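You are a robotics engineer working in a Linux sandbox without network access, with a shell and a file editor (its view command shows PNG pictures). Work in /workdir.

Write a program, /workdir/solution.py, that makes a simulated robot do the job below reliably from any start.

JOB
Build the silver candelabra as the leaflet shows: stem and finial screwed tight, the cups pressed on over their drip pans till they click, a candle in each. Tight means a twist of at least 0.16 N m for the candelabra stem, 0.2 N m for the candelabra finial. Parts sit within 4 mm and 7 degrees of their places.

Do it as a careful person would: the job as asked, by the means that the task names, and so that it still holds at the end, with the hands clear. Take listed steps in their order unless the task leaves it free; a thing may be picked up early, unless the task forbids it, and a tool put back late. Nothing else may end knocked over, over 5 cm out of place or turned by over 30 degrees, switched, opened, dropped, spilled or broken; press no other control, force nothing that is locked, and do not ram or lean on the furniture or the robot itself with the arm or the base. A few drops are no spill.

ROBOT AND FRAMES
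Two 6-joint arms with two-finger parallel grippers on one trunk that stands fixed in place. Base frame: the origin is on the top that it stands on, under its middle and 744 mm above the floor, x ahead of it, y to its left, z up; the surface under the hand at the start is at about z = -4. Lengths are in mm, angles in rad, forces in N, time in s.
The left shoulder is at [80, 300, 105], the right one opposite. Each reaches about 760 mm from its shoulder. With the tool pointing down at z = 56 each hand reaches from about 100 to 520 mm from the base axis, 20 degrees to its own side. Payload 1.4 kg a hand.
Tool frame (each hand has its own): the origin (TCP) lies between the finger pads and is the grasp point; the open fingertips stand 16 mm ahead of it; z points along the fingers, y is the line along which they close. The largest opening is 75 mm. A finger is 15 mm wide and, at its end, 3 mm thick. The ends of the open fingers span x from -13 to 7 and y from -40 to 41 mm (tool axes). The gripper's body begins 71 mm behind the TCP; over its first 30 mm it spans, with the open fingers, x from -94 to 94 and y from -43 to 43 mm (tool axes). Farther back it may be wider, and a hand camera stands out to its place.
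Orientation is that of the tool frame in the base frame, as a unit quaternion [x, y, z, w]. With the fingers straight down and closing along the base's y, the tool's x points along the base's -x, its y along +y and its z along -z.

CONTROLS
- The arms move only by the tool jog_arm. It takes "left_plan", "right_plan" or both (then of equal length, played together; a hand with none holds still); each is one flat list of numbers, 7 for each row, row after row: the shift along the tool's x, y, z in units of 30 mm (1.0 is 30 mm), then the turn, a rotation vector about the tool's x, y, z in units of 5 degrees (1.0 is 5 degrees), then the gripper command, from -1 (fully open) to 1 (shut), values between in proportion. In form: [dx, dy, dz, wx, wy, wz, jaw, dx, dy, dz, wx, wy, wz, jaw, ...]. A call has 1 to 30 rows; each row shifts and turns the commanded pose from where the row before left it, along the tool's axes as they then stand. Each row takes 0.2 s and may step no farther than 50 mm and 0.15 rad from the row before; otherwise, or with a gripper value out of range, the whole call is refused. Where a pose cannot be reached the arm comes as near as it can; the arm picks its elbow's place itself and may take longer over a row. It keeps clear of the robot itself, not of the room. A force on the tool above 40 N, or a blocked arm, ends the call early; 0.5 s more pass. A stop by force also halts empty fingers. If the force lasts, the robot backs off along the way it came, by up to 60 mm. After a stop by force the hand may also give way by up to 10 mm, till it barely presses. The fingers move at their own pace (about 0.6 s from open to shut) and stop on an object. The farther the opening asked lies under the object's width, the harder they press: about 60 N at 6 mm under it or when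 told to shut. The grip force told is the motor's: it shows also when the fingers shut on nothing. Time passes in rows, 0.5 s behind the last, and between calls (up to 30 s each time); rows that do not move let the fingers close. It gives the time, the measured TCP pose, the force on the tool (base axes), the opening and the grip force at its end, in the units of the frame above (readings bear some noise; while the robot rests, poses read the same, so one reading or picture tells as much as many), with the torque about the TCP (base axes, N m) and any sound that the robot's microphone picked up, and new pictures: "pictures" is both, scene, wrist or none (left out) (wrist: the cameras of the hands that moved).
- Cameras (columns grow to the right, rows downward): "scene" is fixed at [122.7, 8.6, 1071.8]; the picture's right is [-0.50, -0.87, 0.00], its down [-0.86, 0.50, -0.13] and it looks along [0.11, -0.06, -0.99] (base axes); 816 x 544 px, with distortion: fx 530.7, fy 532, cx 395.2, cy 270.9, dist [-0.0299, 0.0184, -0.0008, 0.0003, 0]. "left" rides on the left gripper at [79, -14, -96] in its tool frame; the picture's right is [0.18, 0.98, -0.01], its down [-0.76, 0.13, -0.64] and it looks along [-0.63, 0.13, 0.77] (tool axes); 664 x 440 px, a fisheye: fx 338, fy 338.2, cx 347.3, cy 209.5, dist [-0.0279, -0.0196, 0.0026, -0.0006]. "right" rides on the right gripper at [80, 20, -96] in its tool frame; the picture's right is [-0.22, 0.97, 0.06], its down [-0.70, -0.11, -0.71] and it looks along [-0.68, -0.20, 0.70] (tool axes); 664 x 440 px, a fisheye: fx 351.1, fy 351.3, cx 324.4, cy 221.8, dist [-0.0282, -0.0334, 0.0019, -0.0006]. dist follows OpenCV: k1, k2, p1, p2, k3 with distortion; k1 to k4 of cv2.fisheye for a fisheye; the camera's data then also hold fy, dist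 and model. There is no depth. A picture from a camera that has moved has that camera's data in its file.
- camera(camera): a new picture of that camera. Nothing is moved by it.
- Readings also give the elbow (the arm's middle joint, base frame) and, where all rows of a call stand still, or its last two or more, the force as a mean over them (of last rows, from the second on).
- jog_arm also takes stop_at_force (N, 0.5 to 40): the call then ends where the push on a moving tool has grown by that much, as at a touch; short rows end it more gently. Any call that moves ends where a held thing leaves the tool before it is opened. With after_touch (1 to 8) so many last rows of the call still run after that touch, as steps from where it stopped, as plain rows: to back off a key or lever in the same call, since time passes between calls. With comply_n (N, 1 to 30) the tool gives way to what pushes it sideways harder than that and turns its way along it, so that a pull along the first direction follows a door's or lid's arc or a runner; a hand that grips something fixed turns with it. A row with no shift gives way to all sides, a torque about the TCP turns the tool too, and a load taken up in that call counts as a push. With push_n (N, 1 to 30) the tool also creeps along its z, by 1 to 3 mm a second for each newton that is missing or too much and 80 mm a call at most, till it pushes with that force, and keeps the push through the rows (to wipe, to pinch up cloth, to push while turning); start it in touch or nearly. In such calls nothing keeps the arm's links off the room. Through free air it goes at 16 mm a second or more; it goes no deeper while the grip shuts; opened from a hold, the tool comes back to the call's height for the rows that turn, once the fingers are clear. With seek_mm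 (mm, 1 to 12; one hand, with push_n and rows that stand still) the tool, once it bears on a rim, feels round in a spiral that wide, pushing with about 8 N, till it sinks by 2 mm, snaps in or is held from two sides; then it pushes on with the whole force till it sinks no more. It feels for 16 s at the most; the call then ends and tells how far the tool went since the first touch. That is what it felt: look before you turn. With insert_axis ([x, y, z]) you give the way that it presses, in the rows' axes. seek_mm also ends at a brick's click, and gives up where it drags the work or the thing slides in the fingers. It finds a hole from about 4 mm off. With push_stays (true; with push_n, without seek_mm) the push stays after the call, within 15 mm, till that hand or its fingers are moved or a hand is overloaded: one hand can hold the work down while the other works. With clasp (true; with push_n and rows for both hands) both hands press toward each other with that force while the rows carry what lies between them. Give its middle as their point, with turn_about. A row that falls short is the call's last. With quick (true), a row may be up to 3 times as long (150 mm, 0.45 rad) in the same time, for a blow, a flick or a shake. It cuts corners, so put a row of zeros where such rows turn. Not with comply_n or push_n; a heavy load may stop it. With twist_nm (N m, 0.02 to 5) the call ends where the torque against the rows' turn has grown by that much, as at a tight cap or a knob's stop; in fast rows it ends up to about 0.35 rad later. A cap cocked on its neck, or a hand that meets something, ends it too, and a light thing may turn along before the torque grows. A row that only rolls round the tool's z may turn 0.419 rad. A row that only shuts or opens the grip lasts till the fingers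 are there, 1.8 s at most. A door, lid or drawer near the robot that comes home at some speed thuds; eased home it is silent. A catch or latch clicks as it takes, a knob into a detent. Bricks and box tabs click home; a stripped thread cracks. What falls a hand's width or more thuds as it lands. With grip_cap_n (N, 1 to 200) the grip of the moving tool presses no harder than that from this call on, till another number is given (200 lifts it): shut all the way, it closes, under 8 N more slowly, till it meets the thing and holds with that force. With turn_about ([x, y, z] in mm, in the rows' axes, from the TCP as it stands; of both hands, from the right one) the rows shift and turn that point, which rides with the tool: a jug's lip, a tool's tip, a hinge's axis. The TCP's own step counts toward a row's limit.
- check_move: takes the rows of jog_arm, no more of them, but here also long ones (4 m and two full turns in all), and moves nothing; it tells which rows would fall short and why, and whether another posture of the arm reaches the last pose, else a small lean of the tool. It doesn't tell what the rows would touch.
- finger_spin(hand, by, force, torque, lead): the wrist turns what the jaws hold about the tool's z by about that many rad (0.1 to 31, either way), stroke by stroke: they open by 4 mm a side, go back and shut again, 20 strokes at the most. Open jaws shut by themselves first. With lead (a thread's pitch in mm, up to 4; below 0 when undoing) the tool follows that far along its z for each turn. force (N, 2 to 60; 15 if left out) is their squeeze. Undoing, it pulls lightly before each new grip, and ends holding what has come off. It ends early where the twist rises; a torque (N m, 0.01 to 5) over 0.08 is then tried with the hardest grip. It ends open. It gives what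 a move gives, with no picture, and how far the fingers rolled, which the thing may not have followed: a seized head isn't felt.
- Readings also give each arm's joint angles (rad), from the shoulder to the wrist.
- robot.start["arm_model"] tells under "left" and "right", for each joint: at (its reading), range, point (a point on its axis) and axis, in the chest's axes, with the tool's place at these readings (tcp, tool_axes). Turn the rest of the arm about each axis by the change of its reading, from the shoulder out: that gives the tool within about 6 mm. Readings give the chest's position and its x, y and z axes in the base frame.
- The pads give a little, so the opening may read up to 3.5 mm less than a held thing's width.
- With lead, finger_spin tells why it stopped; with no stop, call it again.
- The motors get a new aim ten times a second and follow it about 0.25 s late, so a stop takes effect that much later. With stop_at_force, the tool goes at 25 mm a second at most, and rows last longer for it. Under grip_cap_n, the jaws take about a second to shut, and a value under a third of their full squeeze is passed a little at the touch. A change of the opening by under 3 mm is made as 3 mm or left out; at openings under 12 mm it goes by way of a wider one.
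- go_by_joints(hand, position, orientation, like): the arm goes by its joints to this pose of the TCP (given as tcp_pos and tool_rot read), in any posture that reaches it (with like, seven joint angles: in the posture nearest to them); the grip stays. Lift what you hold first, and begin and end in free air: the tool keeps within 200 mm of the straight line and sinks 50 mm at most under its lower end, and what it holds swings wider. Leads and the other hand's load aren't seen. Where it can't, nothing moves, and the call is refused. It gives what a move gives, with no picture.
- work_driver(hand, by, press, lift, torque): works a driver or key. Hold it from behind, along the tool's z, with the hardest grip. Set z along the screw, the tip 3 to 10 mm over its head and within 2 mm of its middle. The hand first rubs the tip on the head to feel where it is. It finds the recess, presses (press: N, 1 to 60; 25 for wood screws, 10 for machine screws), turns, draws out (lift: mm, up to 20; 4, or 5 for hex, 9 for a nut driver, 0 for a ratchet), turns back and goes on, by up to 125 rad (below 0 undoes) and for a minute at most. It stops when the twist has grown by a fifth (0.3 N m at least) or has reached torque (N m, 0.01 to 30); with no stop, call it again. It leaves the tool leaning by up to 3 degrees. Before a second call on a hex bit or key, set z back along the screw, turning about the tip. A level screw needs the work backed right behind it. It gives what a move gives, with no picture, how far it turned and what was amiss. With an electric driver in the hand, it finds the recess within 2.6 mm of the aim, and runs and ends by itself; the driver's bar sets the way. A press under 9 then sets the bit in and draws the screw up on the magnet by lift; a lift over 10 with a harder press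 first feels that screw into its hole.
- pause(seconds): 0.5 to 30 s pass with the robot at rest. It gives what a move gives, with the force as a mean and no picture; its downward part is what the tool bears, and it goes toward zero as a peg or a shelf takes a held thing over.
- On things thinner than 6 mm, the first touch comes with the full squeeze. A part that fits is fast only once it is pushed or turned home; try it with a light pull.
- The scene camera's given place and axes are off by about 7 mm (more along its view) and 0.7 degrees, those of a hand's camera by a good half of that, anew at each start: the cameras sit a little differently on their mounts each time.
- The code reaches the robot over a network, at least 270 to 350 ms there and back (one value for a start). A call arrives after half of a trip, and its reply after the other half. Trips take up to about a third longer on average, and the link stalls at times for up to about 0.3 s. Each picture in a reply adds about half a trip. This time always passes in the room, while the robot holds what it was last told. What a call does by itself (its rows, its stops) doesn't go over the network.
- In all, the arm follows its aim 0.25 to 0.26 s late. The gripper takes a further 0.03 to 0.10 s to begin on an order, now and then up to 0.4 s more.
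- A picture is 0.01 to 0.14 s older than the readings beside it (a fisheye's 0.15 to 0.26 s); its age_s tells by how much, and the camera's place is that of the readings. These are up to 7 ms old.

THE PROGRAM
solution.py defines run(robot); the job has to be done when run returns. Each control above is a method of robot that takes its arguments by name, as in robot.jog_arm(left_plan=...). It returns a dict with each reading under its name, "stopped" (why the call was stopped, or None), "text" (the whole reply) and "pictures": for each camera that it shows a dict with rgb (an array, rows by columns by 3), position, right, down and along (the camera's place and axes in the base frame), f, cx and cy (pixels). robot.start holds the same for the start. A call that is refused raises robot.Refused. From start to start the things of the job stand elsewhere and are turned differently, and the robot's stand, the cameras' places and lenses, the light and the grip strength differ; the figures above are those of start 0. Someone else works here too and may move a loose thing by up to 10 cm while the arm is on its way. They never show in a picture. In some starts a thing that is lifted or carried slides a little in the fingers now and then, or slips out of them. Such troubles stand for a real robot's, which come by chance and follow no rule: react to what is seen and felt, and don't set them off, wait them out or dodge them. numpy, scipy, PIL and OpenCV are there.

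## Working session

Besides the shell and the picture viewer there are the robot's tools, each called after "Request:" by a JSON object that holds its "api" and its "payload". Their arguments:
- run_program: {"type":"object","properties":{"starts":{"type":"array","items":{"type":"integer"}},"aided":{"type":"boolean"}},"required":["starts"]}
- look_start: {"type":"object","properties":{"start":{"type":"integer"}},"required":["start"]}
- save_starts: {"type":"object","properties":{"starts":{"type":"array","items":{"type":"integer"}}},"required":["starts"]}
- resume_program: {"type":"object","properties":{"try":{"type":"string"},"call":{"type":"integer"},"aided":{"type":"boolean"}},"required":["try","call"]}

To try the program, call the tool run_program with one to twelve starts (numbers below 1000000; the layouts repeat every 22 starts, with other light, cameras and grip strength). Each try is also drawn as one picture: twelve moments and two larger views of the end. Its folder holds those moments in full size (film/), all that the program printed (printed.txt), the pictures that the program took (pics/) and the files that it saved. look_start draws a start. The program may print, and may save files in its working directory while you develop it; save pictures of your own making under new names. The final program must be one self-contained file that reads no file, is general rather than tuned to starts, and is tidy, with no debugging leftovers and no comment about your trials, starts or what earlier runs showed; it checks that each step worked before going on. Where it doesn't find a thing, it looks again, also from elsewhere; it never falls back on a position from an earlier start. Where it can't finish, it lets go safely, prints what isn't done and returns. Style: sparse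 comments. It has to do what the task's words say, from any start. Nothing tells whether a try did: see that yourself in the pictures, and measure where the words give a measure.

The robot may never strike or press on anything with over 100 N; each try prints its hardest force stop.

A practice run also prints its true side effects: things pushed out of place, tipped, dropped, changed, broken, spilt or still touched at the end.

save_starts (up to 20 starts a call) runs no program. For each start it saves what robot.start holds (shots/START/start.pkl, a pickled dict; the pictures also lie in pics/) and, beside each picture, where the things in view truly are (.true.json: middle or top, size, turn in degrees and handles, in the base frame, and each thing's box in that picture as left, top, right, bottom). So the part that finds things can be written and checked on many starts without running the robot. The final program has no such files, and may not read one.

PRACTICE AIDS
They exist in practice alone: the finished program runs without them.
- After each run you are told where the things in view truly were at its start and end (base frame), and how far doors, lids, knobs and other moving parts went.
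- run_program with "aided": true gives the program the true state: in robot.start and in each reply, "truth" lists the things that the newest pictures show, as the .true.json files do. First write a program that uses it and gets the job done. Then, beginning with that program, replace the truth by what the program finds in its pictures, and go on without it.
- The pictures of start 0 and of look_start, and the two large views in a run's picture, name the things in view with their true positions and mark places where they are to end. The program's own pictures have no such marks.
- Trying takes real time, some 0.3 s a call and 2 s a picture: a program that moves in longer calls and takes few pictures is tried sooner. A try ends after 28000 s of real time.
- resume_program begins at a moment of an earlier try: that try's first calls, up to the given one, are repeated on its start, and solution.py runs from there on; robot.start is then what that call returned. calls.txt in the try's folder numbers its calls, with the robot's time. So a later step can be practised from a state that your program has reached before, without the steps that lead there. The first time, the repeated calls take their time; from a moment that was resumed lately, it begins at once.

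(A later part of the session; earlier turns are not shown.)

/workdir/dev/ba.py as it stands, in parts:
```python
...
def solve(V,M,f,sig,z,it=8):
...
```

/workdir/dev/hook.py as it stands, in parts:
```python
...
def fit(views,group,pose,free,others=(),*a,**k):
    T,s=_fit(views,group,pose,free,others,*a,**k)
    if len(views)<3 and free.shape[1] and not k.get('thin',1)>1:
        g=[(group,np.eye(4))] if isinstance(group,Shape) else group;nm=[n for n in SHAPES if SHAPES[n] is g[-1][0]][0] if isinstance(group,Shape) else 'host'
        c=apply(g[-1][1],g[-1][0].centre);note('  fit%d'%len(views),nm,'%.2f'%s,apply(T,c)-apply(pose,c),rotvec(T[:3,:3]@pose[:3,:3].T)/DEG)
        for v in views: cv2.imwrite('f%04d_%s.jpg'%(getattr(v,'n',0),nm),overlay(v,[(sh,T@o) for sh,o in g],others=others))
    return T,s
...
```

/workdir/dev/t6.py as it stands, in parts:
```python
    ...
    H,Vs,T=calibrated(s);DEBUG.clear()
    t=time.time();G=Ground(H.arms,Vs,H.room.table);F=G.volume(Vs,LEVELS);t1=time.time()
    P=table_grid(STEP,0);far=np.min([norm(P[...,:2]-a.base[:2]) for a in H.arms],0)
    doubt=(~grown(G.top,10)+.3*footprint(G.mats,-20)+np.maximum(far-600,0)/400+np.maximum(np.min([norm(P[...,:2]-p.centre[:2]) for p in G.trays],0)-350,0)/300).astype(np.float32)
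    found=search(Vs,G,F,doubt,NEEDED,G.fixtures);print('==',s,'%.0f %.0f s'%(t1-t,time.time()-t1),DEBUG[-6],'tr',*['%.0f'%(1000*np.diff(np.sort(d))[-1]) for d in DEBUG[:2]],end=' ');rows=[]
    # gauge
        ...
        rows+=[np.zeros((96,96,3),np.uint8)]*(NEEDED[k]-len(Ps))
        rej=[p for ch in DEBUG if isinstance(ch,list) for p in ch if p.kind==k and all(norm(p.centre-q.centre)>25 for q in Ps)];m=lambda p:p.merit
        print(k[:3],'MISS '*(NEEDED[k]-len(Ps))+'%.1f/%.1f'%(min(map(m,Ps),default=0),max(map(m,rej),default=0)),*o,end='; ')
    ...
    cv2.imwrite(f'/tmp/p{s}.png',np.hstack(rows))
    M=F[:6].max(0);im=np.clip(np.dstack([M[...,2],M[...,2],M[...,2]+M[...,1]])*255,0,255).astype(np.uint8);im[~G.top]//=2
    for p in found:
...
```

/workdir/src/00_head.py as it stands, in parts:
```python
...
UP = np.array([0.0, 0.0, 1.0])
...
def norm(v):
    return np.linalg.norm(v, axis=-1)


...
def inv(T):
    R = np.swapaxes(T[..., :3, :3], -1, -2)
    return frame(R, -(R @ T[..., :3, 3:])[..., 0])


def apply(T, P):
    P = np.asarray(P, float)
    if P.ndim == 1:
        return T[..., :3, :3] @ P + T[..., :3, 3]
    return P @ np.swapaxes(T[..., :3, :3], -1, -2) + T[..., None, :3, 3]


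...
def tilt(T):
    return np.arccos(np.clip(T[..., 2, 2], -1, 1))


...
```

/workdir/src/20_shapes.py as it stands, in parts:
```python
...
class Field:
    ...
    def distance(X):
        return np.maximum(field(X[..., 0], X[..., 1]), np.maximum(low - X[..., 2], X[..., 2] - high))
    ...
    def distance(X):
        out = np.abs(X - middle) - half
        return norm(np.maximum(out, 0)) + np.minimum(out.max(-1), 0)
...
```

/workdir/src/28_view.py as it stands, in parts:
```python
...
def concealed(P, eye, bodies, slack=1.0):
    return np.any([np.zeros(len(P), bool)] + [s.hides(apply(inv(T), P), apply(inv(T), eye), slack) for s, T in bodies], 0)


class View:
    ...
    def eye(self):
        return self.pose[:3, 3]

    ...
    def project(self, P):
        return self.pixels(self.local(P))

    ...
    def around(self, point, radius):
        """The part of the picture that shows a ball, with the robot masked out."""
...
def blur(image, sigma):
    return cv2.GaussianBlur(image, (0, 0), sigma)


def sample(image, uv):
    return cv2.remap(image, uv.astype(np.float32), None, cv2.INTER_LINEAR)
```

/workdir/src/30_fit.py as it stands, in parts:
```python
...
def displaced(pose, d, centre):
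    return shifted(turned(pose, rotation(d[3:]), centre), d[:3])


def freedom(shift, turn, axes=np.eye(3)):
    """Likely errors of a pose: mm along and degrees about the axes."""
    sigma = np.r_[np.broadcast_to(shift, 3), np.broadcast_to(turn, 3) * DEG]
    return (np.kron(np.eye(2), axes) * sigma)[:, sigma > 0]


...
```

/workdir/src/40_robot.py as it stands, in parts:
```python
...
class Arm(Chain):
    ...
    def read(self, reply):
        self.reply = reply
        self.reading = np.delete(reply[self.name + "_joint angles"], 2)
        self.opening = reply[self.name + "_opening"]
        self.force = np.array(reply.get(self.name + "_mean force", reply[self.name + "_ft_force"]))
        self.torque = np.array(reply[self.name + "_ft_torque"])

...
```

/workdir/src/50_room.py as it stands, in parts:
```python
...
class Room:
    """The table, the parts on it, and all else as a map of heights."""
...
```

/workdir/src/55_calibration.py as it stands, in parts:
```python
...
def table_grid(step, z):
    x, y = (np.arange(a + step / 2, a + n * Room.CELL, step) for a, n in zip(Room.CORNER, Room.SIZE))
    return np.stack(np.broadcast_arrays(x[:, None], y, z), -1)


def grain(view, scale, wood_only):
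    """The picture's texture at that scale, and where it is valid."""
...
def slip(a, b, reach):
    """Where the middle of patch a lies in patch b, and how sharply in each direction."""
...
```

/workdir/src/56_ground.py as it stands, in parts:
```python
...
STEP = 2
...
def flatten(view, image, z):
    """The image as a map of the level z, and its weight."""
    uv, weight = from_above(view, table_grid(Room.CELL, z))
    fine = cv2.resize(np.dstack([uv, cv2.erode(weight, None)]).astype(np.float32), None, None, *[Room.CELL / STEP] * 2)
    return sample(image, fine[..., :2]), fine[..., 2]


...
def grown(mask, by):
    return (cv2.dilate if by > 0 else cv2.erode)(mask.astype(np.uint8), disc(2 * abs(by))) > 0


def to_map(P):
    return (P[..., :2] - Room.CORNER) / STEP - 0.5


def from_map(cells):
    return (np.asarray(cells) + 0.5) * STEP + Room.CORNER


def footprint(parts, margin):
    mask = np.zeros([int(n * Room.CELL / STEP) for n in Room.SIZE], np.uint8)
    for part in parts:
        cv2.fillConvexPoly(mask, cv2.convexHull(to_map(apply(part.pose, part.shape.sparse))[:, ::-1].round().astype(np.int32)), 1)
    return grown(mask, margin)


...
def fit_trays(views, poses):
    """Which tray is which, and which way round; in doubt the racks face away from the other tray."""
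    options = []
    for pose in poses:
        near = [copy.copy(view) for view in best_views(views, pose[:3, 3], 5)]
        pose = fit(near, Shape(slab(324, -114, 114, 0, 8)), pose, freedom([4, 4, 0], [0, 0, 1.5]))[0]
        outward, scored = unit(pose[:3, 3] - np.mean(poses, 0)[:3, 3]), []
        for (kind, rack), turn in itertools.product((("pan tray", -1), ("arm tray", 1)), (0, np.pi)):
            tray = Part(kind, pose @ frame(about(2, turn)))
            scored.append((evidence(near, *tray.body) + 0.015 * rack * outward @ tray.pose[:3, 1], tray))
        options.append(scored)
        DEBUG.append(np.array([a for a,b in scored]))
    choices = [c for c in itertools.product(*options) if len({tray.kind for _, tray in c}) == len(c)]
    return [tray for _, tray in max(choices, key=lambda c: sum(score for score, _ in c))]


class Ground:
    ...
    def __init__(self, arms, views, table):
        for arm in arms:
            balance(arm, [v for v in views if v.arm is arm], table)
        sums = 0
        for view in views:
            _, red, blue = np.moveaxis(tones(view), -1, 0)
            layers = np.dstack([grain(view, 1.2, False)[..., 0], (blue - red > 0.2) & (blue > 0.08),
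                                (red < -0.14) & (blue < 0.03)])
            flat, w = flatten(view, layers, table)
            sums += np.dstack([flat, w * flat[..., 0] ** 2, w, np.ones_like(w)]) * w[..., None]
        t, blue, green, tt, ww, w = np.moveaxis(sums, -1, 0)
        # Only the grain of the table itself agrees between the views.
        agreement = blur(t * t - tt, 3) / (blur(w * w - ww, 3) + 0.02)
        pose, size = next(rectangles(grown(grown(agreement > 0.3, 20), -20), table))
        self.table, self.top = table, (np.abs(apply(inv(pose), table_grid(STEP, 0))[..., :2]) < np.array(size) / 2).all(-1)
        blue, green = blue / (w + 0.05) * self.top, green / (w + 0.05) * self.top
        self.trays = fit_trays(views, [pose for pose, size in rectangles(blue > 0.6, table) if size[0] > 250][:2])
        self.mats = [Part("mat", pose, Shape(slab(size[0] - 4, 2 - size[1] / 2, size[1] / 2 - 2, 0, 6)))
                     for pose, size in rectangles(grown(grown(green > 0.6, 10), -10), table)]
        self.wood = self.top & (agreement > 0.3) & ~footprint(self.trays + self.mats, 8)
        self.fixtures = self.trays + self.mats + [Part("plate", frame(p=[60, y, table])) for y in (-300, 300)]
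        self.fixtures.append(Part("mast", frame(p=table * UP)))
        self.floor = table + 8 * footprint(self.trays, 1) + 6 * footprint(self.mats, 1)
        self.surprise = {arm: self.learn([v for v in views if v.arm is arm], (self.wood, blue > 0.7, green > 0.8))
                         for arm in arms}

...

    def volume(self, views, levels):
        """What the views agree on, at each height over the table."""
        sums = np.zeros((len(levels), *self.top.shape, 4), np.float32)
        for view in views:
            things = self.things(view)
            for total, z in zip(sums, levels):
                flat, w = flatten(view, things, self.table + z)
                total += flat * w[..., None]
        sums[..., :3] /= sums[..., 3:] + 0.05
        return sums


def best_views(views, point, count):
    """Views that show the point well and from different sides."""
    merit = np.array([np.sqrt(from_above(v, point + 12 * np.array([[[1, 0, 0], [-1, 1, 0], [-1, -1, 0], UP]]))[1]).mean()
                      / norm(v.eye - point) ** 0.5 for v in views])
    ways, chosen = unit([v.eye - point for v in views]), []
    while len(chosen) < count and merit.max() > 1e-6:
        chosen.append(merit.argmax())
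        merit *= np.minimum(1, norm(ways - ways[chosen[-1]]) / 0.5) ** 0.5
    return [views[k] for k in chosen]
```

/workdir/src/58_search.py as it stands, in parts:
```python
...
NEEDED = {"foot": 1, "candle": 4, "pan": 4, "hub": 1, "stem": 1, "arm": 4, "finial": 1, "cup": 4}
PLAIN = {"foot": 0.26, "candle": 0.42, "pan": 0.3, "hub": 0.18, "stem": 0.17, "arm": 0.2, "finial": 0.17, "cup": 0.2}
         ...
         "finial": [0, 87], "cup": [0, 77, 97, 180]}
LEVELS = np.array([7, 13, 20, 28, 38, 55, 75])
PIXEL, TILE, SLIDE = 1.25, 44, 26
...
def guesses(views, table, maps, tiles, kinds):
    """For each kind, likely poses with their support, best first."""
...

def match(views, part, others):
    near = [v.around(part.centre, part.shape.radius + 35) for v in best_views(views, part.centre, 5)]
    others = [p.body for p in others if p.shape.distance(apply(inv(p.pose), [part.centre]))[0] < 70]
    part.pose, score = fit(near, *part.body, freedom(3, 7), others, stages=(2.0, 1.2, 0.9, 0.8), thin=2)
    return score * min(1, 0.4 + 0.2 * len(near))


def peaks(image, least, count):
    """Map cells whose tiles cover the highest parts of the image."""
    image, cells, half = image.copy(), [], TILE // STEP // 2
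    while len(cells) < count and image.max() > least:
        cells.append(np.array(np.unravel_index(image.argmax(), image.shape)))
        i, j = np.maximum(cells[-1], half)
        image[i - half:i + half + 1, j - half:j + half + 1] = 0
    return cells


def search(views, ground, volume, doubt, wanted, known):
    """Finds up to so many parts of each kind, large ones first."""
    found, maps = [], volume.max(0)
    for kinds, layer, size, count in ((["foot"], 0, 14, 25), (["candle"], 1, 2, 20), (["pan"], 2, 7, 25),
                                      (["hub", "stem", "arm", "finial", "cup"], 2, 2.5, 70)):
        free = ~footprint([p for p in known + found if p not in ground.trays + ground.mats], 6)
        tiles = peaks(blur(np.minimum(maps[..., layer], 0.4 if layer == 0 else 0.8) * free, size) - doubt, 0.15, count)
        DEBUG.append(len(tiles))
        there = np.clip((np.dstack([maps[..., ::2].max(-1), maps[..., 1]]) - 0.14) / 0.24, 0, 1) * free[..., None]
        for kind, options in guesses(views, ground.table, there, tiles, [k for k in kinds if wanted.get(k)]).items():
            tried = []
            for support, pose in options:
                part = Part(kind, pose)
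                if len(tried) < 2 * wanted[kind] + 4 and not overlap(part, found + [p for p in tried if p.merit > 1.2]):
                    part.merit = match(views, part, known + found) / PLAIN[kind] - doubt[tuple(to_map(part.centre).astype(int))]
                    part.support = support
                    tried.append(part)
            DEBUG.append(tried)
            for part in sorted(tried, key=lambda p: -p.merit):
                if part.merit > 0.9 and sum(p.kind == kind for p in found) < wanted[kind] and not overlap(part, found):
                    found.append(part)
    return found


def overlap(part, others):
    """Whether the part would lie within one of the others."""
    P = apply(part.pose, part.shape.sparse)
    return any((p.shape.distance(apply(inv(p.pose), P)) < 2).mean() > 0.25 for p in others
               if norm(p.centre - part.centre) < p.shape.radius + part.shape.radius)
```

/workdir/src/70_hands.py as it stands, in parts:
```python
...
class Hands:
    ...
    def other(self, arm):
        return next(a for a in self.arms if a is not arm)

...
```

View /tmp/m.png

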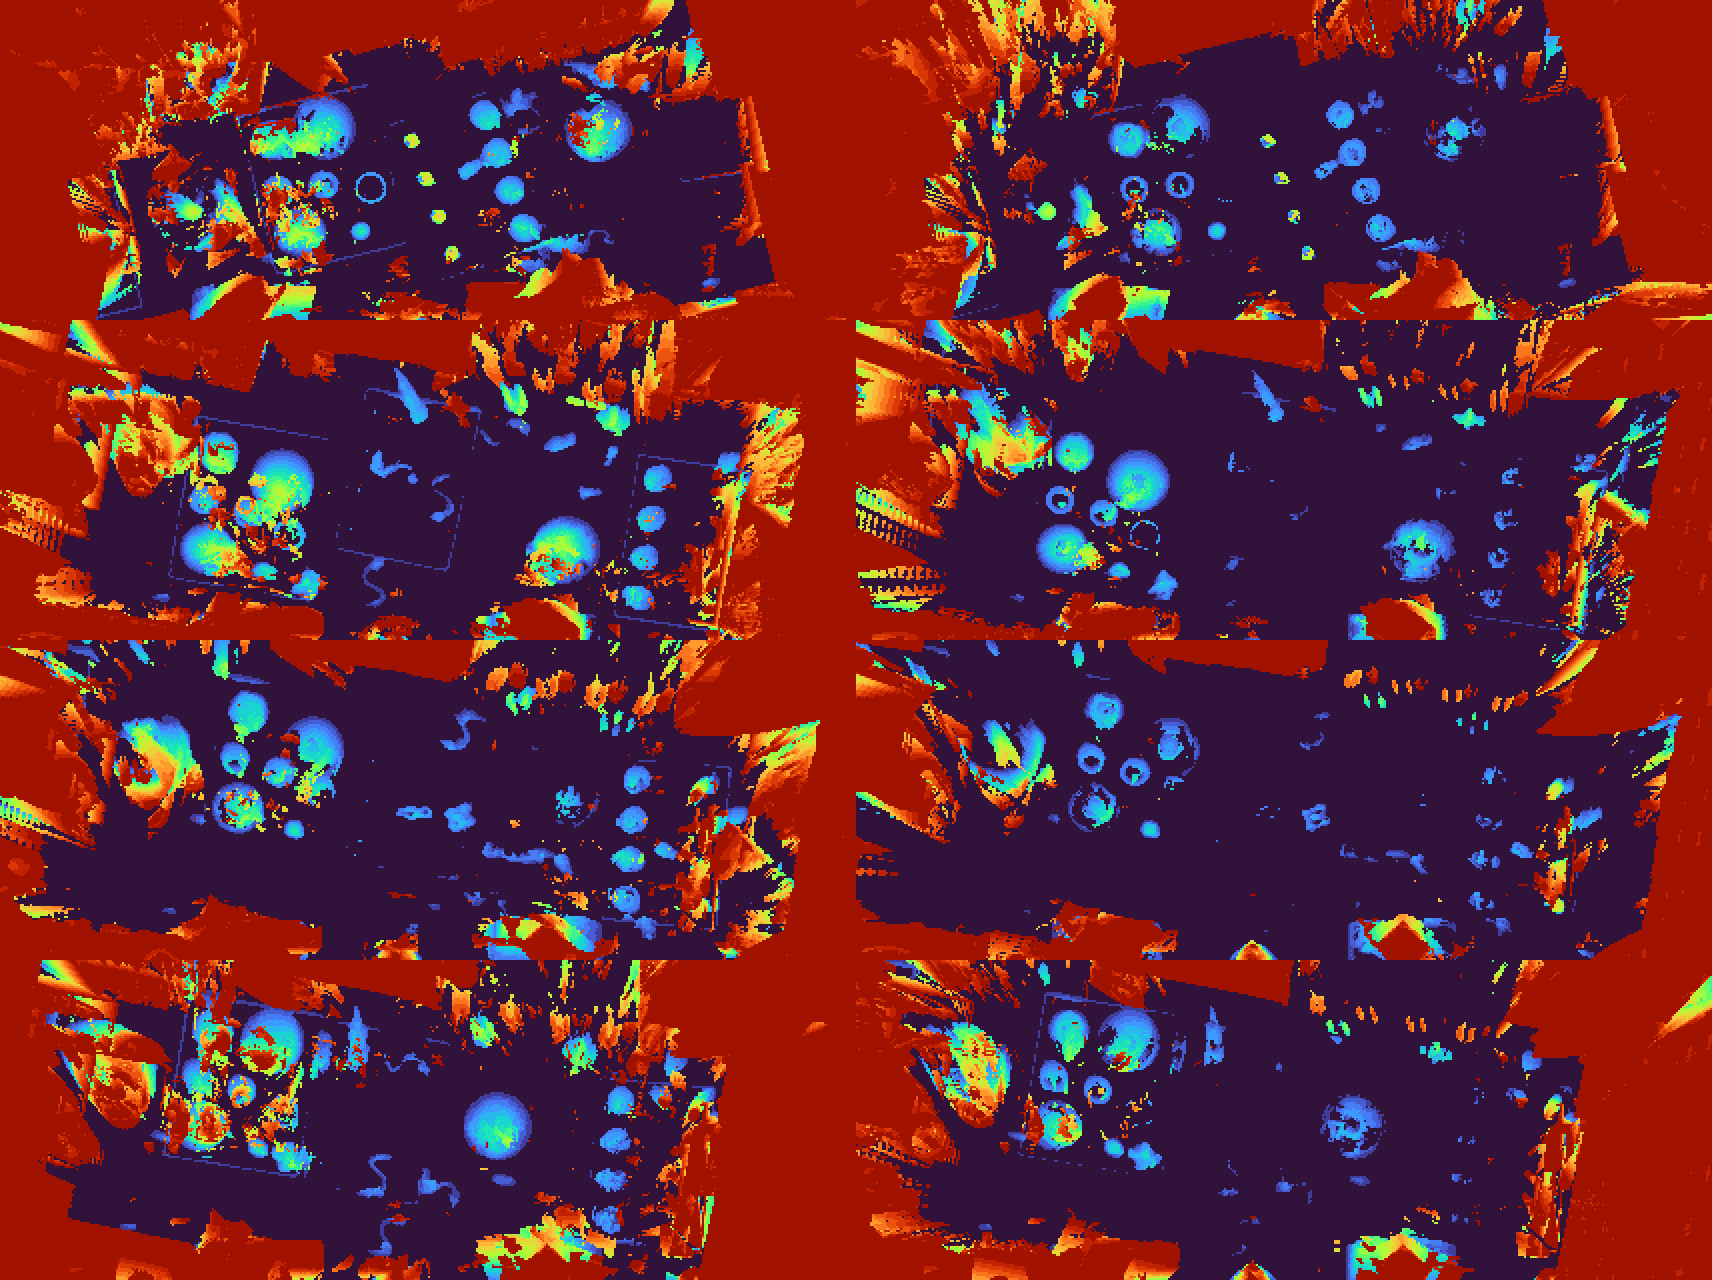

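```bash
cd /workdir && export OMP_NUM_THREADS=1 && python3 - <<'E'
p='src/56_ground.py';s=open(p).read()
s=s.replace("        DEBUG.append(np.array([a for a,b in scored]))\n","")
a=s.index("    def volume(");b=s.index("def best_views")
s=s[:a]+'''    def register(self, view):
        """Corrects a later view's pose by the grain of the table."""
        texture = grain(view, np.clip(450 / (view.eye[2] - self.table), 1.2, 3), False)[..., 0]
        flat, w = flatten(view, texture, self.table)
        valid, rates, gaps = self.wood & (w > 0.1), [], []
        for i, j in 10 * np.argwhere(cv2.blur(np.float32(valid), (29, 29))[20:-20:10, 20:-20:10] > 0.7) + 20:
            patch = np.s_[i - 17:i + 18, j - 17:j + 18]
            if (match := slip(self.pattern[patch], flat[patch] * valid[patch], 6)) is not None:
                ray = np.r_[from_map([i, j]), self.table] - view.eye
                moves = np.eye(3)[:2] - ray[:2, None] / ray[2] * UP
                rates.append(match[1] @ np.c_[moves, np.cross(ray, moves)] / STEP)
                gaps.append(-match[1] @ match[0])
        if len(gaps) > 5:
            free, x = freedom(2, 0.35), np.zeros(6)
            for limit in (20, 8, 4, 2, 2):
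                weight = 1 / (1 + (norm(rates @ free @ x - gaps)[:, None] / limit) ** 2)
                A = (rates @ free * weight[..., None]).reshape(-1, 6)
                x = np.linalg.solve(A.T @ A + np.eye(6), A.T @ (gaps * weight).ravel())
            view.pose = displaced(view.pose, free @ x, view.eye)
        return view

    def covered(self, parts, size):
        """Where unknown things of at least that size hide the table."""
        holes = self.top & ~grown(grown(self.wood, 8), -8) & ~footprint(self.fixtures + parts, 12)
        return grown(grown(holes, -size // 2), int(0.7 * size)) & holes


'''+s[b:]
s=s.replace("        self.floor = table + 8 * footprint(self.trays, 1) + 6 * footprint(self.mats, 1)\n","        self.pattern = np.float32(t / (w + 0.05) * self.wood)\n")
open(p,'w').write(s)

p='src/58_search.py';s=open(p).read()
s=s.replace("[7, 13, 20, 28, 38, 55, 75]","[8, 15, 23, 34, 60]")
a=s.index("def match(")
s=s[:a]+'''def peaks(image, least, count):
    """Map cells whose tiles cover the highest parts of the image."""
    image, cells, half = image.copy(), [], TILE // STEP // 2
    while len(cells) < count and image.max() > least:
        cells.append(np.array(np.unravel_index(image.argmax(), image.shape)))
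        i, j = np.maximum(cells[-1], half)
        image[i - half:i + half + 1, j - half:j + half + 1] = 0
    return cells


def gaps(part, other):
    return other.shape.distance(apply(inv(other.pose) @ part.pose, part.shape.sparse))


def overlap(part, others):
    """Whether the part would lie within one of the others."""
    return any((gaps(a, b) < -1.5).mean() > 0.06 for p in others for a, b in ((part, p), (p, part))
               if norm(p.centre - part.centre) < p.shape.radius + part.shape.radius)


class Chart:
    """Views of the table, and what they agree on at each height over it."""

    def __init__(self, ground, views=()):
        self.ground, self.views = ground, []
        self.sums = np.zeros((len(LEVELS), *ground.top.shape, 4), np.float32)
        for view in views:
            self.add(view)

    def add(self, view):
        self.views.append(view)
        things = self.ground.things(view)
        for total, z in zip(self.sums, LEVELS):
            flat, w = flatten(view, things, self.ground.table + z)
            total += flat * w[..., None]

    def maps(self, levels=len(LEVELS)):
        best = 0
        for total in self.sums[:levels]:
            best = np.maximum(best, total[..., :3] / (total[..., 3:] - total[..., 1:2] * np.float32([0.8, 0, 0.8]) + 0.05))
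        return best

    def heights(self, parts):
        """How high the things may be that are no business of the robot's: those on the mats, and the leaflets."""
        ground, thin = self.ground, int(Room.CELL / STEP)
        on_mats = footprint(ground.mats, -4) & (self.maps(2)[..., 0] > 0.4) & ~footprint(parts, 6)
        inside = ndimage.distance_transform_edt(grown(grown(ndimage.binary_fill_holes(on_mats), -6), 6)) * STEP
        large = ground.covered(parts, 100)
        rows = np.arange(len(large))[:, None]
        depth = (rows - np.maximum.accumulate(np.where(large, 0, rows))) * STEP
        leaning = np.where(table_grid(STEP, 0)[..., 0] > 380, np.minimum(15 + 2.5 * depth, 270), 110)
        heights = np.maximum(large * leaning, (inside > 0) * np.minimum(35 + 3 * inside, 85))
        return heights.reshape(Room.SIZE[0], thin, -1, thin).max((1, 3))

    def merit(self, part, others):
        """Fits the part to the views; from about 1 on it is plainly there."""
        near = [v.around(part.centre, part.shape.radius + 35) for v in best_views(self.views, part.centre, 5)]
        others = [p for p in others if gaps(part, p).min() < 60]
        bodies = [p.body for p in others]
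        part.pose, score = fit(near, *part.body, freedom(3, 7), bodies, stages=(2.0, 1.2, 0.9, 0.8), thin=2)
        P = apply(part.pose, part.shape.sparse)
        seen = sum(np.mean(sample(v.valid, v.project(P[None]))[0] & ~concealed(P, v.eye, bodies)) for v in near)
        gap = np.min([P[:, 2] - self.ground.table] + [gaps(part, p) for p in others])
        racked = part.kind in ("candle", "arm", "pan") and tilt(part.pose) < 0.3
        misfit = max(gap - 5, 0 if racked else -3 - gap, 0)
        return score / PLAIN[part.kind] * min(1, seen / 2.2) ** 0.5 - 0.08 * misfit

    def glints(self, known, doubt):
        """Where silver may lie that is not known yet."""
        taken = footprint([p for p in known if p not in self.ground.trays + self.ground.mats], 10)
        return blur(np.minimum(self.maps()[..., 2], 0.8) * ~taken, 3) - doubt

    def search(self, wanted, known, doubt, count=80):
        """Finds up to so many parts of each kind, large ones first. Also returns the near misses."""
        found, unsure, maps = [], [], self.maps()
        there = np.clip((np.dstack([maps[..., ::2].max(-1), maps[..., 1]]) - 0.14) / 0.22, 0, 1)
        for kinds in (["foot"], ["candle"], ["pan", "hub", "stem", "arm", "finial", "cup"]):
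            promise = (blur(np.minimum(maps[..., ::2], 0.4).mean(-1), 14) - doubt - footprint(known, 50) if kinds == ["foot"] else
                       blur(maps[..., 1], 2) - doubt if kinds == ["candle"] else self.glints(known + found, doubt))
            tiles = peaks(promise, 0.14, count if len(kinds) > 1 else 16)
            for kind, options in guesses(self.views, self.ground.table, there, tiles, [k for k in kinds if wanted.get(k)]).items():
                tried = []
                for part in (Part(kind, pose) for _, pose in options):
                    sure = [p for p in known + found if p.kind in NEEDED] + [p for merit, p in tried if merit > 1.25]
                    if len(tried) < 3 * wanted[kind] + 4 and not overlap(part, sure):
                        cell = tuple(np.clip(to_map(part.centre), 0, np.array(doubt.shape) - 1).astype(int))
                        tried.append((self.merit(part, known + found) - doubt[cell] / 2, part))
                for merit, part in sorted(tried, key=lambda t: -t[0]):
                    part.merit = merit
                    if merit > 0.7 and not overlap(part, [p for p in known + found if p.kind in NEEDED]):
                        enough = sum(p.kind == kind for p in found) == wanted[kind]
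                        (found if merit > 1 and not enough else unsure).append(part)
        return found, unsure
'''
open(p,'w').write(s)
p='dev/t6.py';s=open(p).read()
s=s.replace("F=G.volume(Vs,LEVELS)","C=Chart(G,Vs)").replace("found=search(Vs,G,F,doubt,NEEDED,G.fixtures)","found,uns=C.search(NEEDED,G.fixtures,doubt)").replace("DEBUG[-6],'tr',*['%.0f'%(1000*np.diff(np.sort(d))[-1]) for d in DEBUG[:2]],","")
s=s.replace("[p for ch in DEBUG if isinstance(ch,list) for p in ch if","[p for p in uns if").replace("M=F[:6].max(0)","M=C.maps()").replace("doubt=(~grown","doubt=(.4*grown(G.covered([],190),-10)+~grown")
s=s.replace("im[~G.top]//=2","im[~G.top]//=2;im[...,1]=np.maximum(im[...,1],np.kron(C.heights(found),np.ones((4,4)))*.9)")
open(p,'w').write(s)
E
(python3 dev/t6.py $(seq 0 10) > /tmp/a.txt & python3 dev/t6.py $(seq 11 21) > /tmp/b.txt; wait; cat /tmp/a.txt /tmp/b.txt | sed 's,/0.0,,g' | cut -c1-190)
```

```text
== 0 6 22 s foo 1.9; can 1.5/1.4; pan 1.4/1.4; hub 1.7; ste 1.6/0.8; arm 1.5/1.4; fin 1.3/0.7; cup 1.4/1.0; 
== 1 6 22 s foo MISS 0.0; can 1.3/1.3; pan 1.5/1.4; hub 1.3; ste 1.4; arm 1.2/1.1; fin MISS 0.0/0.8; cup 1.2/1.1; 
== 2 6 22 s foo 2.1; can 1.3/1.3; pan 1.3/1.3; hub 1.9; ste MISS 0.0/1.0; arm 1.9/1.4; fin 1.5/1.0; cup 1.2/0.9; 
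== 3 6 21 s foo 2.1; can 1.5/1.5; pan 1.5/1.5; hub 1.6; ste 1.5/0.8; arm 1.4/1.3; fin 1.8/0.9; cup 1.3/1.2; 
== 4 6 22 s foo 2.0; can 1.2/1.2; pan 1.4/1.4; hub 1.6; ste 1.3; arm 1.8/1.8; fin MISS 0.0/1.0; cup 1.2/0.9; 
== 5 6 23 s foo 2.1; can 1.4/1.4; pan 1.4/1.4; hub 2.0; ste 1.4/0.7; arm 1.4/1.3; fin 1.3; cup 1.2/1.1; 
== 6 6 22 s foo 1.8; can 1.5/1.5; pan 1.6/1.6; hub 2.3; ste 1.6/0.8; arm 1.2; fin 1.3/0.9; cup 1.5/1.5; 
== 7 6 22 s foo 2.0; can 1.3; pan 1.5/1.4; hub 1.6; ste 1.2; arm 1.3; fin 1.2/0.9; cup 1.2/1.2; 
== 8 6 22 s foo 2.0; can 1.3; pan 1.5/1.4; hub 2.4/0.7; ste 1.1; arm 1.3; fin 1.1/0.7; cup 1.2/1.2; 
== 9 6 20 s foo 1.8; can 1.2; pan 1.4/1.4; hub 1.8; ste 1.3/0.9; arm MISS 1.3; fin 1.2/0.8; cup 1.2/1.1; 
== 10 6 21 s foo 2.0; can 1.3/1.1; pan 1.5/1.4; hub 2.2; ste 1.5; arm 1.4/1.3; fin 1.1/0.9; cup 1.1/0.9; 
== 11 6 23 s foo 1.9; can 1.3/1.3; pan 1.4/1.4; hub 2.0/0.9; ste 1.6/0.8; arm 1.3/1.1; fin 1.7/0.8; cup 1.2/1.0; 
== 12 6 23 s foo 1.8; can 1.5/1.5; pan 1.6/1.5; hub 2.2; ste 1.4/0.8; arm 1.4/0.7; fin 1.4; cup 1.1/0.9; 
== 13 6 21 s foo 1.9; can 1.4/1.4; pan 1.6/1.6; hub 1.7/0.7; ste 1.7; arm 1.5/1.4; fin 1.2/0.8; cup 1.1/1.1; 
== 14 6 20 s foo 2.0; can 1.3/1.3; pan 1.5/1.5; hub 1.4; ste 1.6/0.7; arm 1.2/0.7; fin 1.2; cup 1.2/1.2; 
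== 15 6 23 s foo 2.0; can 1.4/1.4; pan 1.5/1.4; hub 1.9; ste 1.4/0.8; arm 1.6/1.5; fin 1.3/0.8; cup 1.3/1.2; 
== 16 6 22 s foo 1.6; can 1.3/1.2; pan 1.5/1.4; hub 2.0; ste 1.2/0.9; arm 1.4/1.3; fin 1.2; cup 1.1/1.0; 
== 17 6 22 s foo 1.9; can 1.3/1.1; pan 1.4/1.4; hub 1.6/0.8; ste 1.5/0.8; arm 1.4/1.3; fin 1.6/1.0; cup 1.3/1.2; 
== 18 6 22 s foo 1.9; can 1.6/1.4; pan 1.5/1.5; hub 2.0; ste 1.6; arm 1.4; fin 1.2/0.7; cup 1.2/1.2; 
== 19 6 22 s foo 1.7; can 1.2/1.2; pan 1.3/1.3; hub 1.8/0.8; ste 1.6/0.8; arm 1.3/1.3; fin 1.4/0.9; cup 1.1/1.1; 
== 20 6 20 s foo 2.0; can 1.4; pan 1.4/1.4; hub 1.6; ste 1.7; arm MISS MISS 1.2/0.7; fin 1.4/1.1; cup 1.2/1.2; 
== 21 6 21 s foo 1.9; can 1.2/1.2; pan 1.4/1.4; hub 2.5; ste 1.5/0.7; arm 1.6/1.3; fin 1.3/0.9; cup 1.1/1.1; 
```

```bash
cd /workdir && export OMP_NUM_THREADS=1 && sed -i 's/(gaps(a, b) < -1.5).mean() > 0.06/np.clip(2 - gaps(a, b), 0, 6).mean() > 0.4/' src/58_search.py && sed -i 's/blur(np.minimum(maps\[..., ::2\], 0.4).mean(-1), 14) - doubt - footprint(known, 50)/blur(np.minimum(maps[..., ::2], 0.4).mean(-1), 14) - 2 * doubt - footprint(known, 50)/; s/count if len(kinds) > 1 else 16/count if len(kinds) > 1 else 25/' src/58_search.py
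(python3 dev/t6.py $(seq 0 10) > /tmp/a.txt & python3 dev/t6.py $(seq 11 21) > /tmp/b.txt; wait; cat /tmp/a.txt /tmp/b.txt | sed 's,/0.0,,g' | cut -c1-190); python3 - <<'E'
import cv2,numpy as np
I=[cv2.imread(f'/tmp/p{s}.png') for s in range(22)];I=[np.hstack([i[:,1536:],np.zeros((96,44,3),np.uint8)]) for i in I]+[np.zeros((96,428,3),np.uint8)]*2
for s,i in enumerate(I): cv2.putText(i,str(s),(2,14),0,.5,(255,255,0),2)
A=np.vstack([np.hstack(I[k:k+4]) for k in range(0,24,4)])
B=[np.hstack([cv2.imread(f'/tmp/g{s}.png')[20:470] for s in r]) for r in ((1,9),(3,16))]
cv2.imwrite('/tmp/m.png',np.vstack([A,*B]))
E
```

```text
== 0 6 25 s foo 1.9; can 1.4; pan 1.4/0.8; hub 1.7; ste 1.6/0.8; arm 1.4; fin 1.3/0.7; cup MISS MISS 1.0/1.0; 
== 1 6 23 s foo 1.7; can 1.3; pan 1.4; hub 1.3; ste 1.4; arm MISS 1.1; fin MISS 0.0/0.9; cup 1.2/1.0; 
== 2 6 23 s foo 2.1; can 1.3; pan 1.3; hub 1.9; ste 1.0/0.9; arm 1.4; fin 1.5/0.8; cup MISS 1.2/0.9; 
== 3 6 23 s foo 2.1; can 1.5; pan 1.5/0.7; hub 1.6; ste 1.5/0.8; arm 1.3; fin 1.8/0.8; cup 1.0/0.8; 
== 4 6 24 s foo 2.0; can 1.2; pan 1.4/1.4; hub 1.6; ste 1.3; arm 1.4; fin MISS 0.0/1.0; cup MISS MISS MISS 1.2/1.0; 
== 5 6 24 s foo 2.1; can 1.4; pan 1.3/0.8; hub 2.0; ste 1.4; arm 1.3; fin 1.3; cup 1.1/1.0; 
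== 6 6 24 s foo 1.8; can 1.5; pan 1.6; hub 2.3; ste 1.6/0.8; arm 1.2; fin 1.3; cup 1.3/0.9; 
== 7 6 24 s foo 2.0; can 1.3; pan 1.3; hub 1.6; ste 1.2/0.7; arm 1.3; fin 1.2/0.9; cup 1.2; 
== 8 6 23 s foo 2.0; can 1.3; pan 1.4; hub 2.4/0.7; ste 1.1; arm 1.3; fin 1.1/0.7; cup 1.1; 
== 9 6 23 s foo 1.8; can 1.2; pan 1.4; hub 1.8; ste 1.3/0.9; arm MISS 1.3; fin 1.2/0.8; cup MISS 1.0/0.8; 
== 10 6 23 s foo 2.0; can 1.1; pan 1.3; hub 2.2; ste 1.5; arm 1.2; fin 1.1; cup MISS 1.1/0.9; 
== 11 6 24 s foo 2.0; can 1.3; pan 1.4/0.7; hub 2.0; ste 1.6/0.8; arm 1.1/0.8; fin 1.7/0.8; cup MISS MISS MISS 1.2/1.0; 
== 12 6 23 s foo 1.8; can 1.5; pan 1.5; hub 2.2; ste 1.4/0.8; arm 1.4; fin 1.4; cup MISS MISS 1.1/0.9; 
== 13 6 23 s foo 1.9; can 1.4; pan 1.5; hub 1.7; ste 1.7; arm 1.4; fin 1.2/0.8; cup MISS 1.0; 
== 14 6 23 s foo 2.0; can 1.3; pan 1.4/0.7; hub 1.4; ste 1.6/0.7; arm 1.2; fin 1.2; cup 1.1; 
== 15 6 24 s foo 2.0; can 1.3; pan 1.4/0.9; hub 1.9; ste 1.4/0.8; arm 1.3 BAD7; fin 1.3/0.9; cup 1.2/1.1; 
== 16 6 23 s foo 1.6; can 1.2; pan 1.4; hub 2.0; ste 1.2/0.9; arm 1.3; fin 1.2; cup 1.0; 
== 17 6 24 s foo 1.9; can 1.1; pan 1.3; hub 1.5; ste 1.5/0.9; arm 1.3; fin 1.6/0.9; cup MISS 1.2/1.0; 
== 18 6 24 s foo 1.9; can 1.4; pan 1.5; hub 2.0; ste 1.6; arm 1.4; fin 1.2/0.8; cup 1.2/0.7; 
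== 19 6 24 s foo 1.7; can 1.2; pan 1.3; hub 1.8; ste 1.6/0.8; arm 1.3/0.7; fin 1.4/0.8; cup 1.0; 
== 20 6 22 s foo 2.0; can 1.4; pan 1.3/0.9; hub 1.6; ste 1.7; arm MISS MISS 1.2/0.8; fin 1.4/0.9; cup 1.2; 
== 21 6 24 s foo 1.9; can 1.2; pan 1.4/0.8; hub 2.5; ste 1.5/0.7; arm 1.2; fin 1.3/0.9; cup MISS 1.1/0.9; 
```

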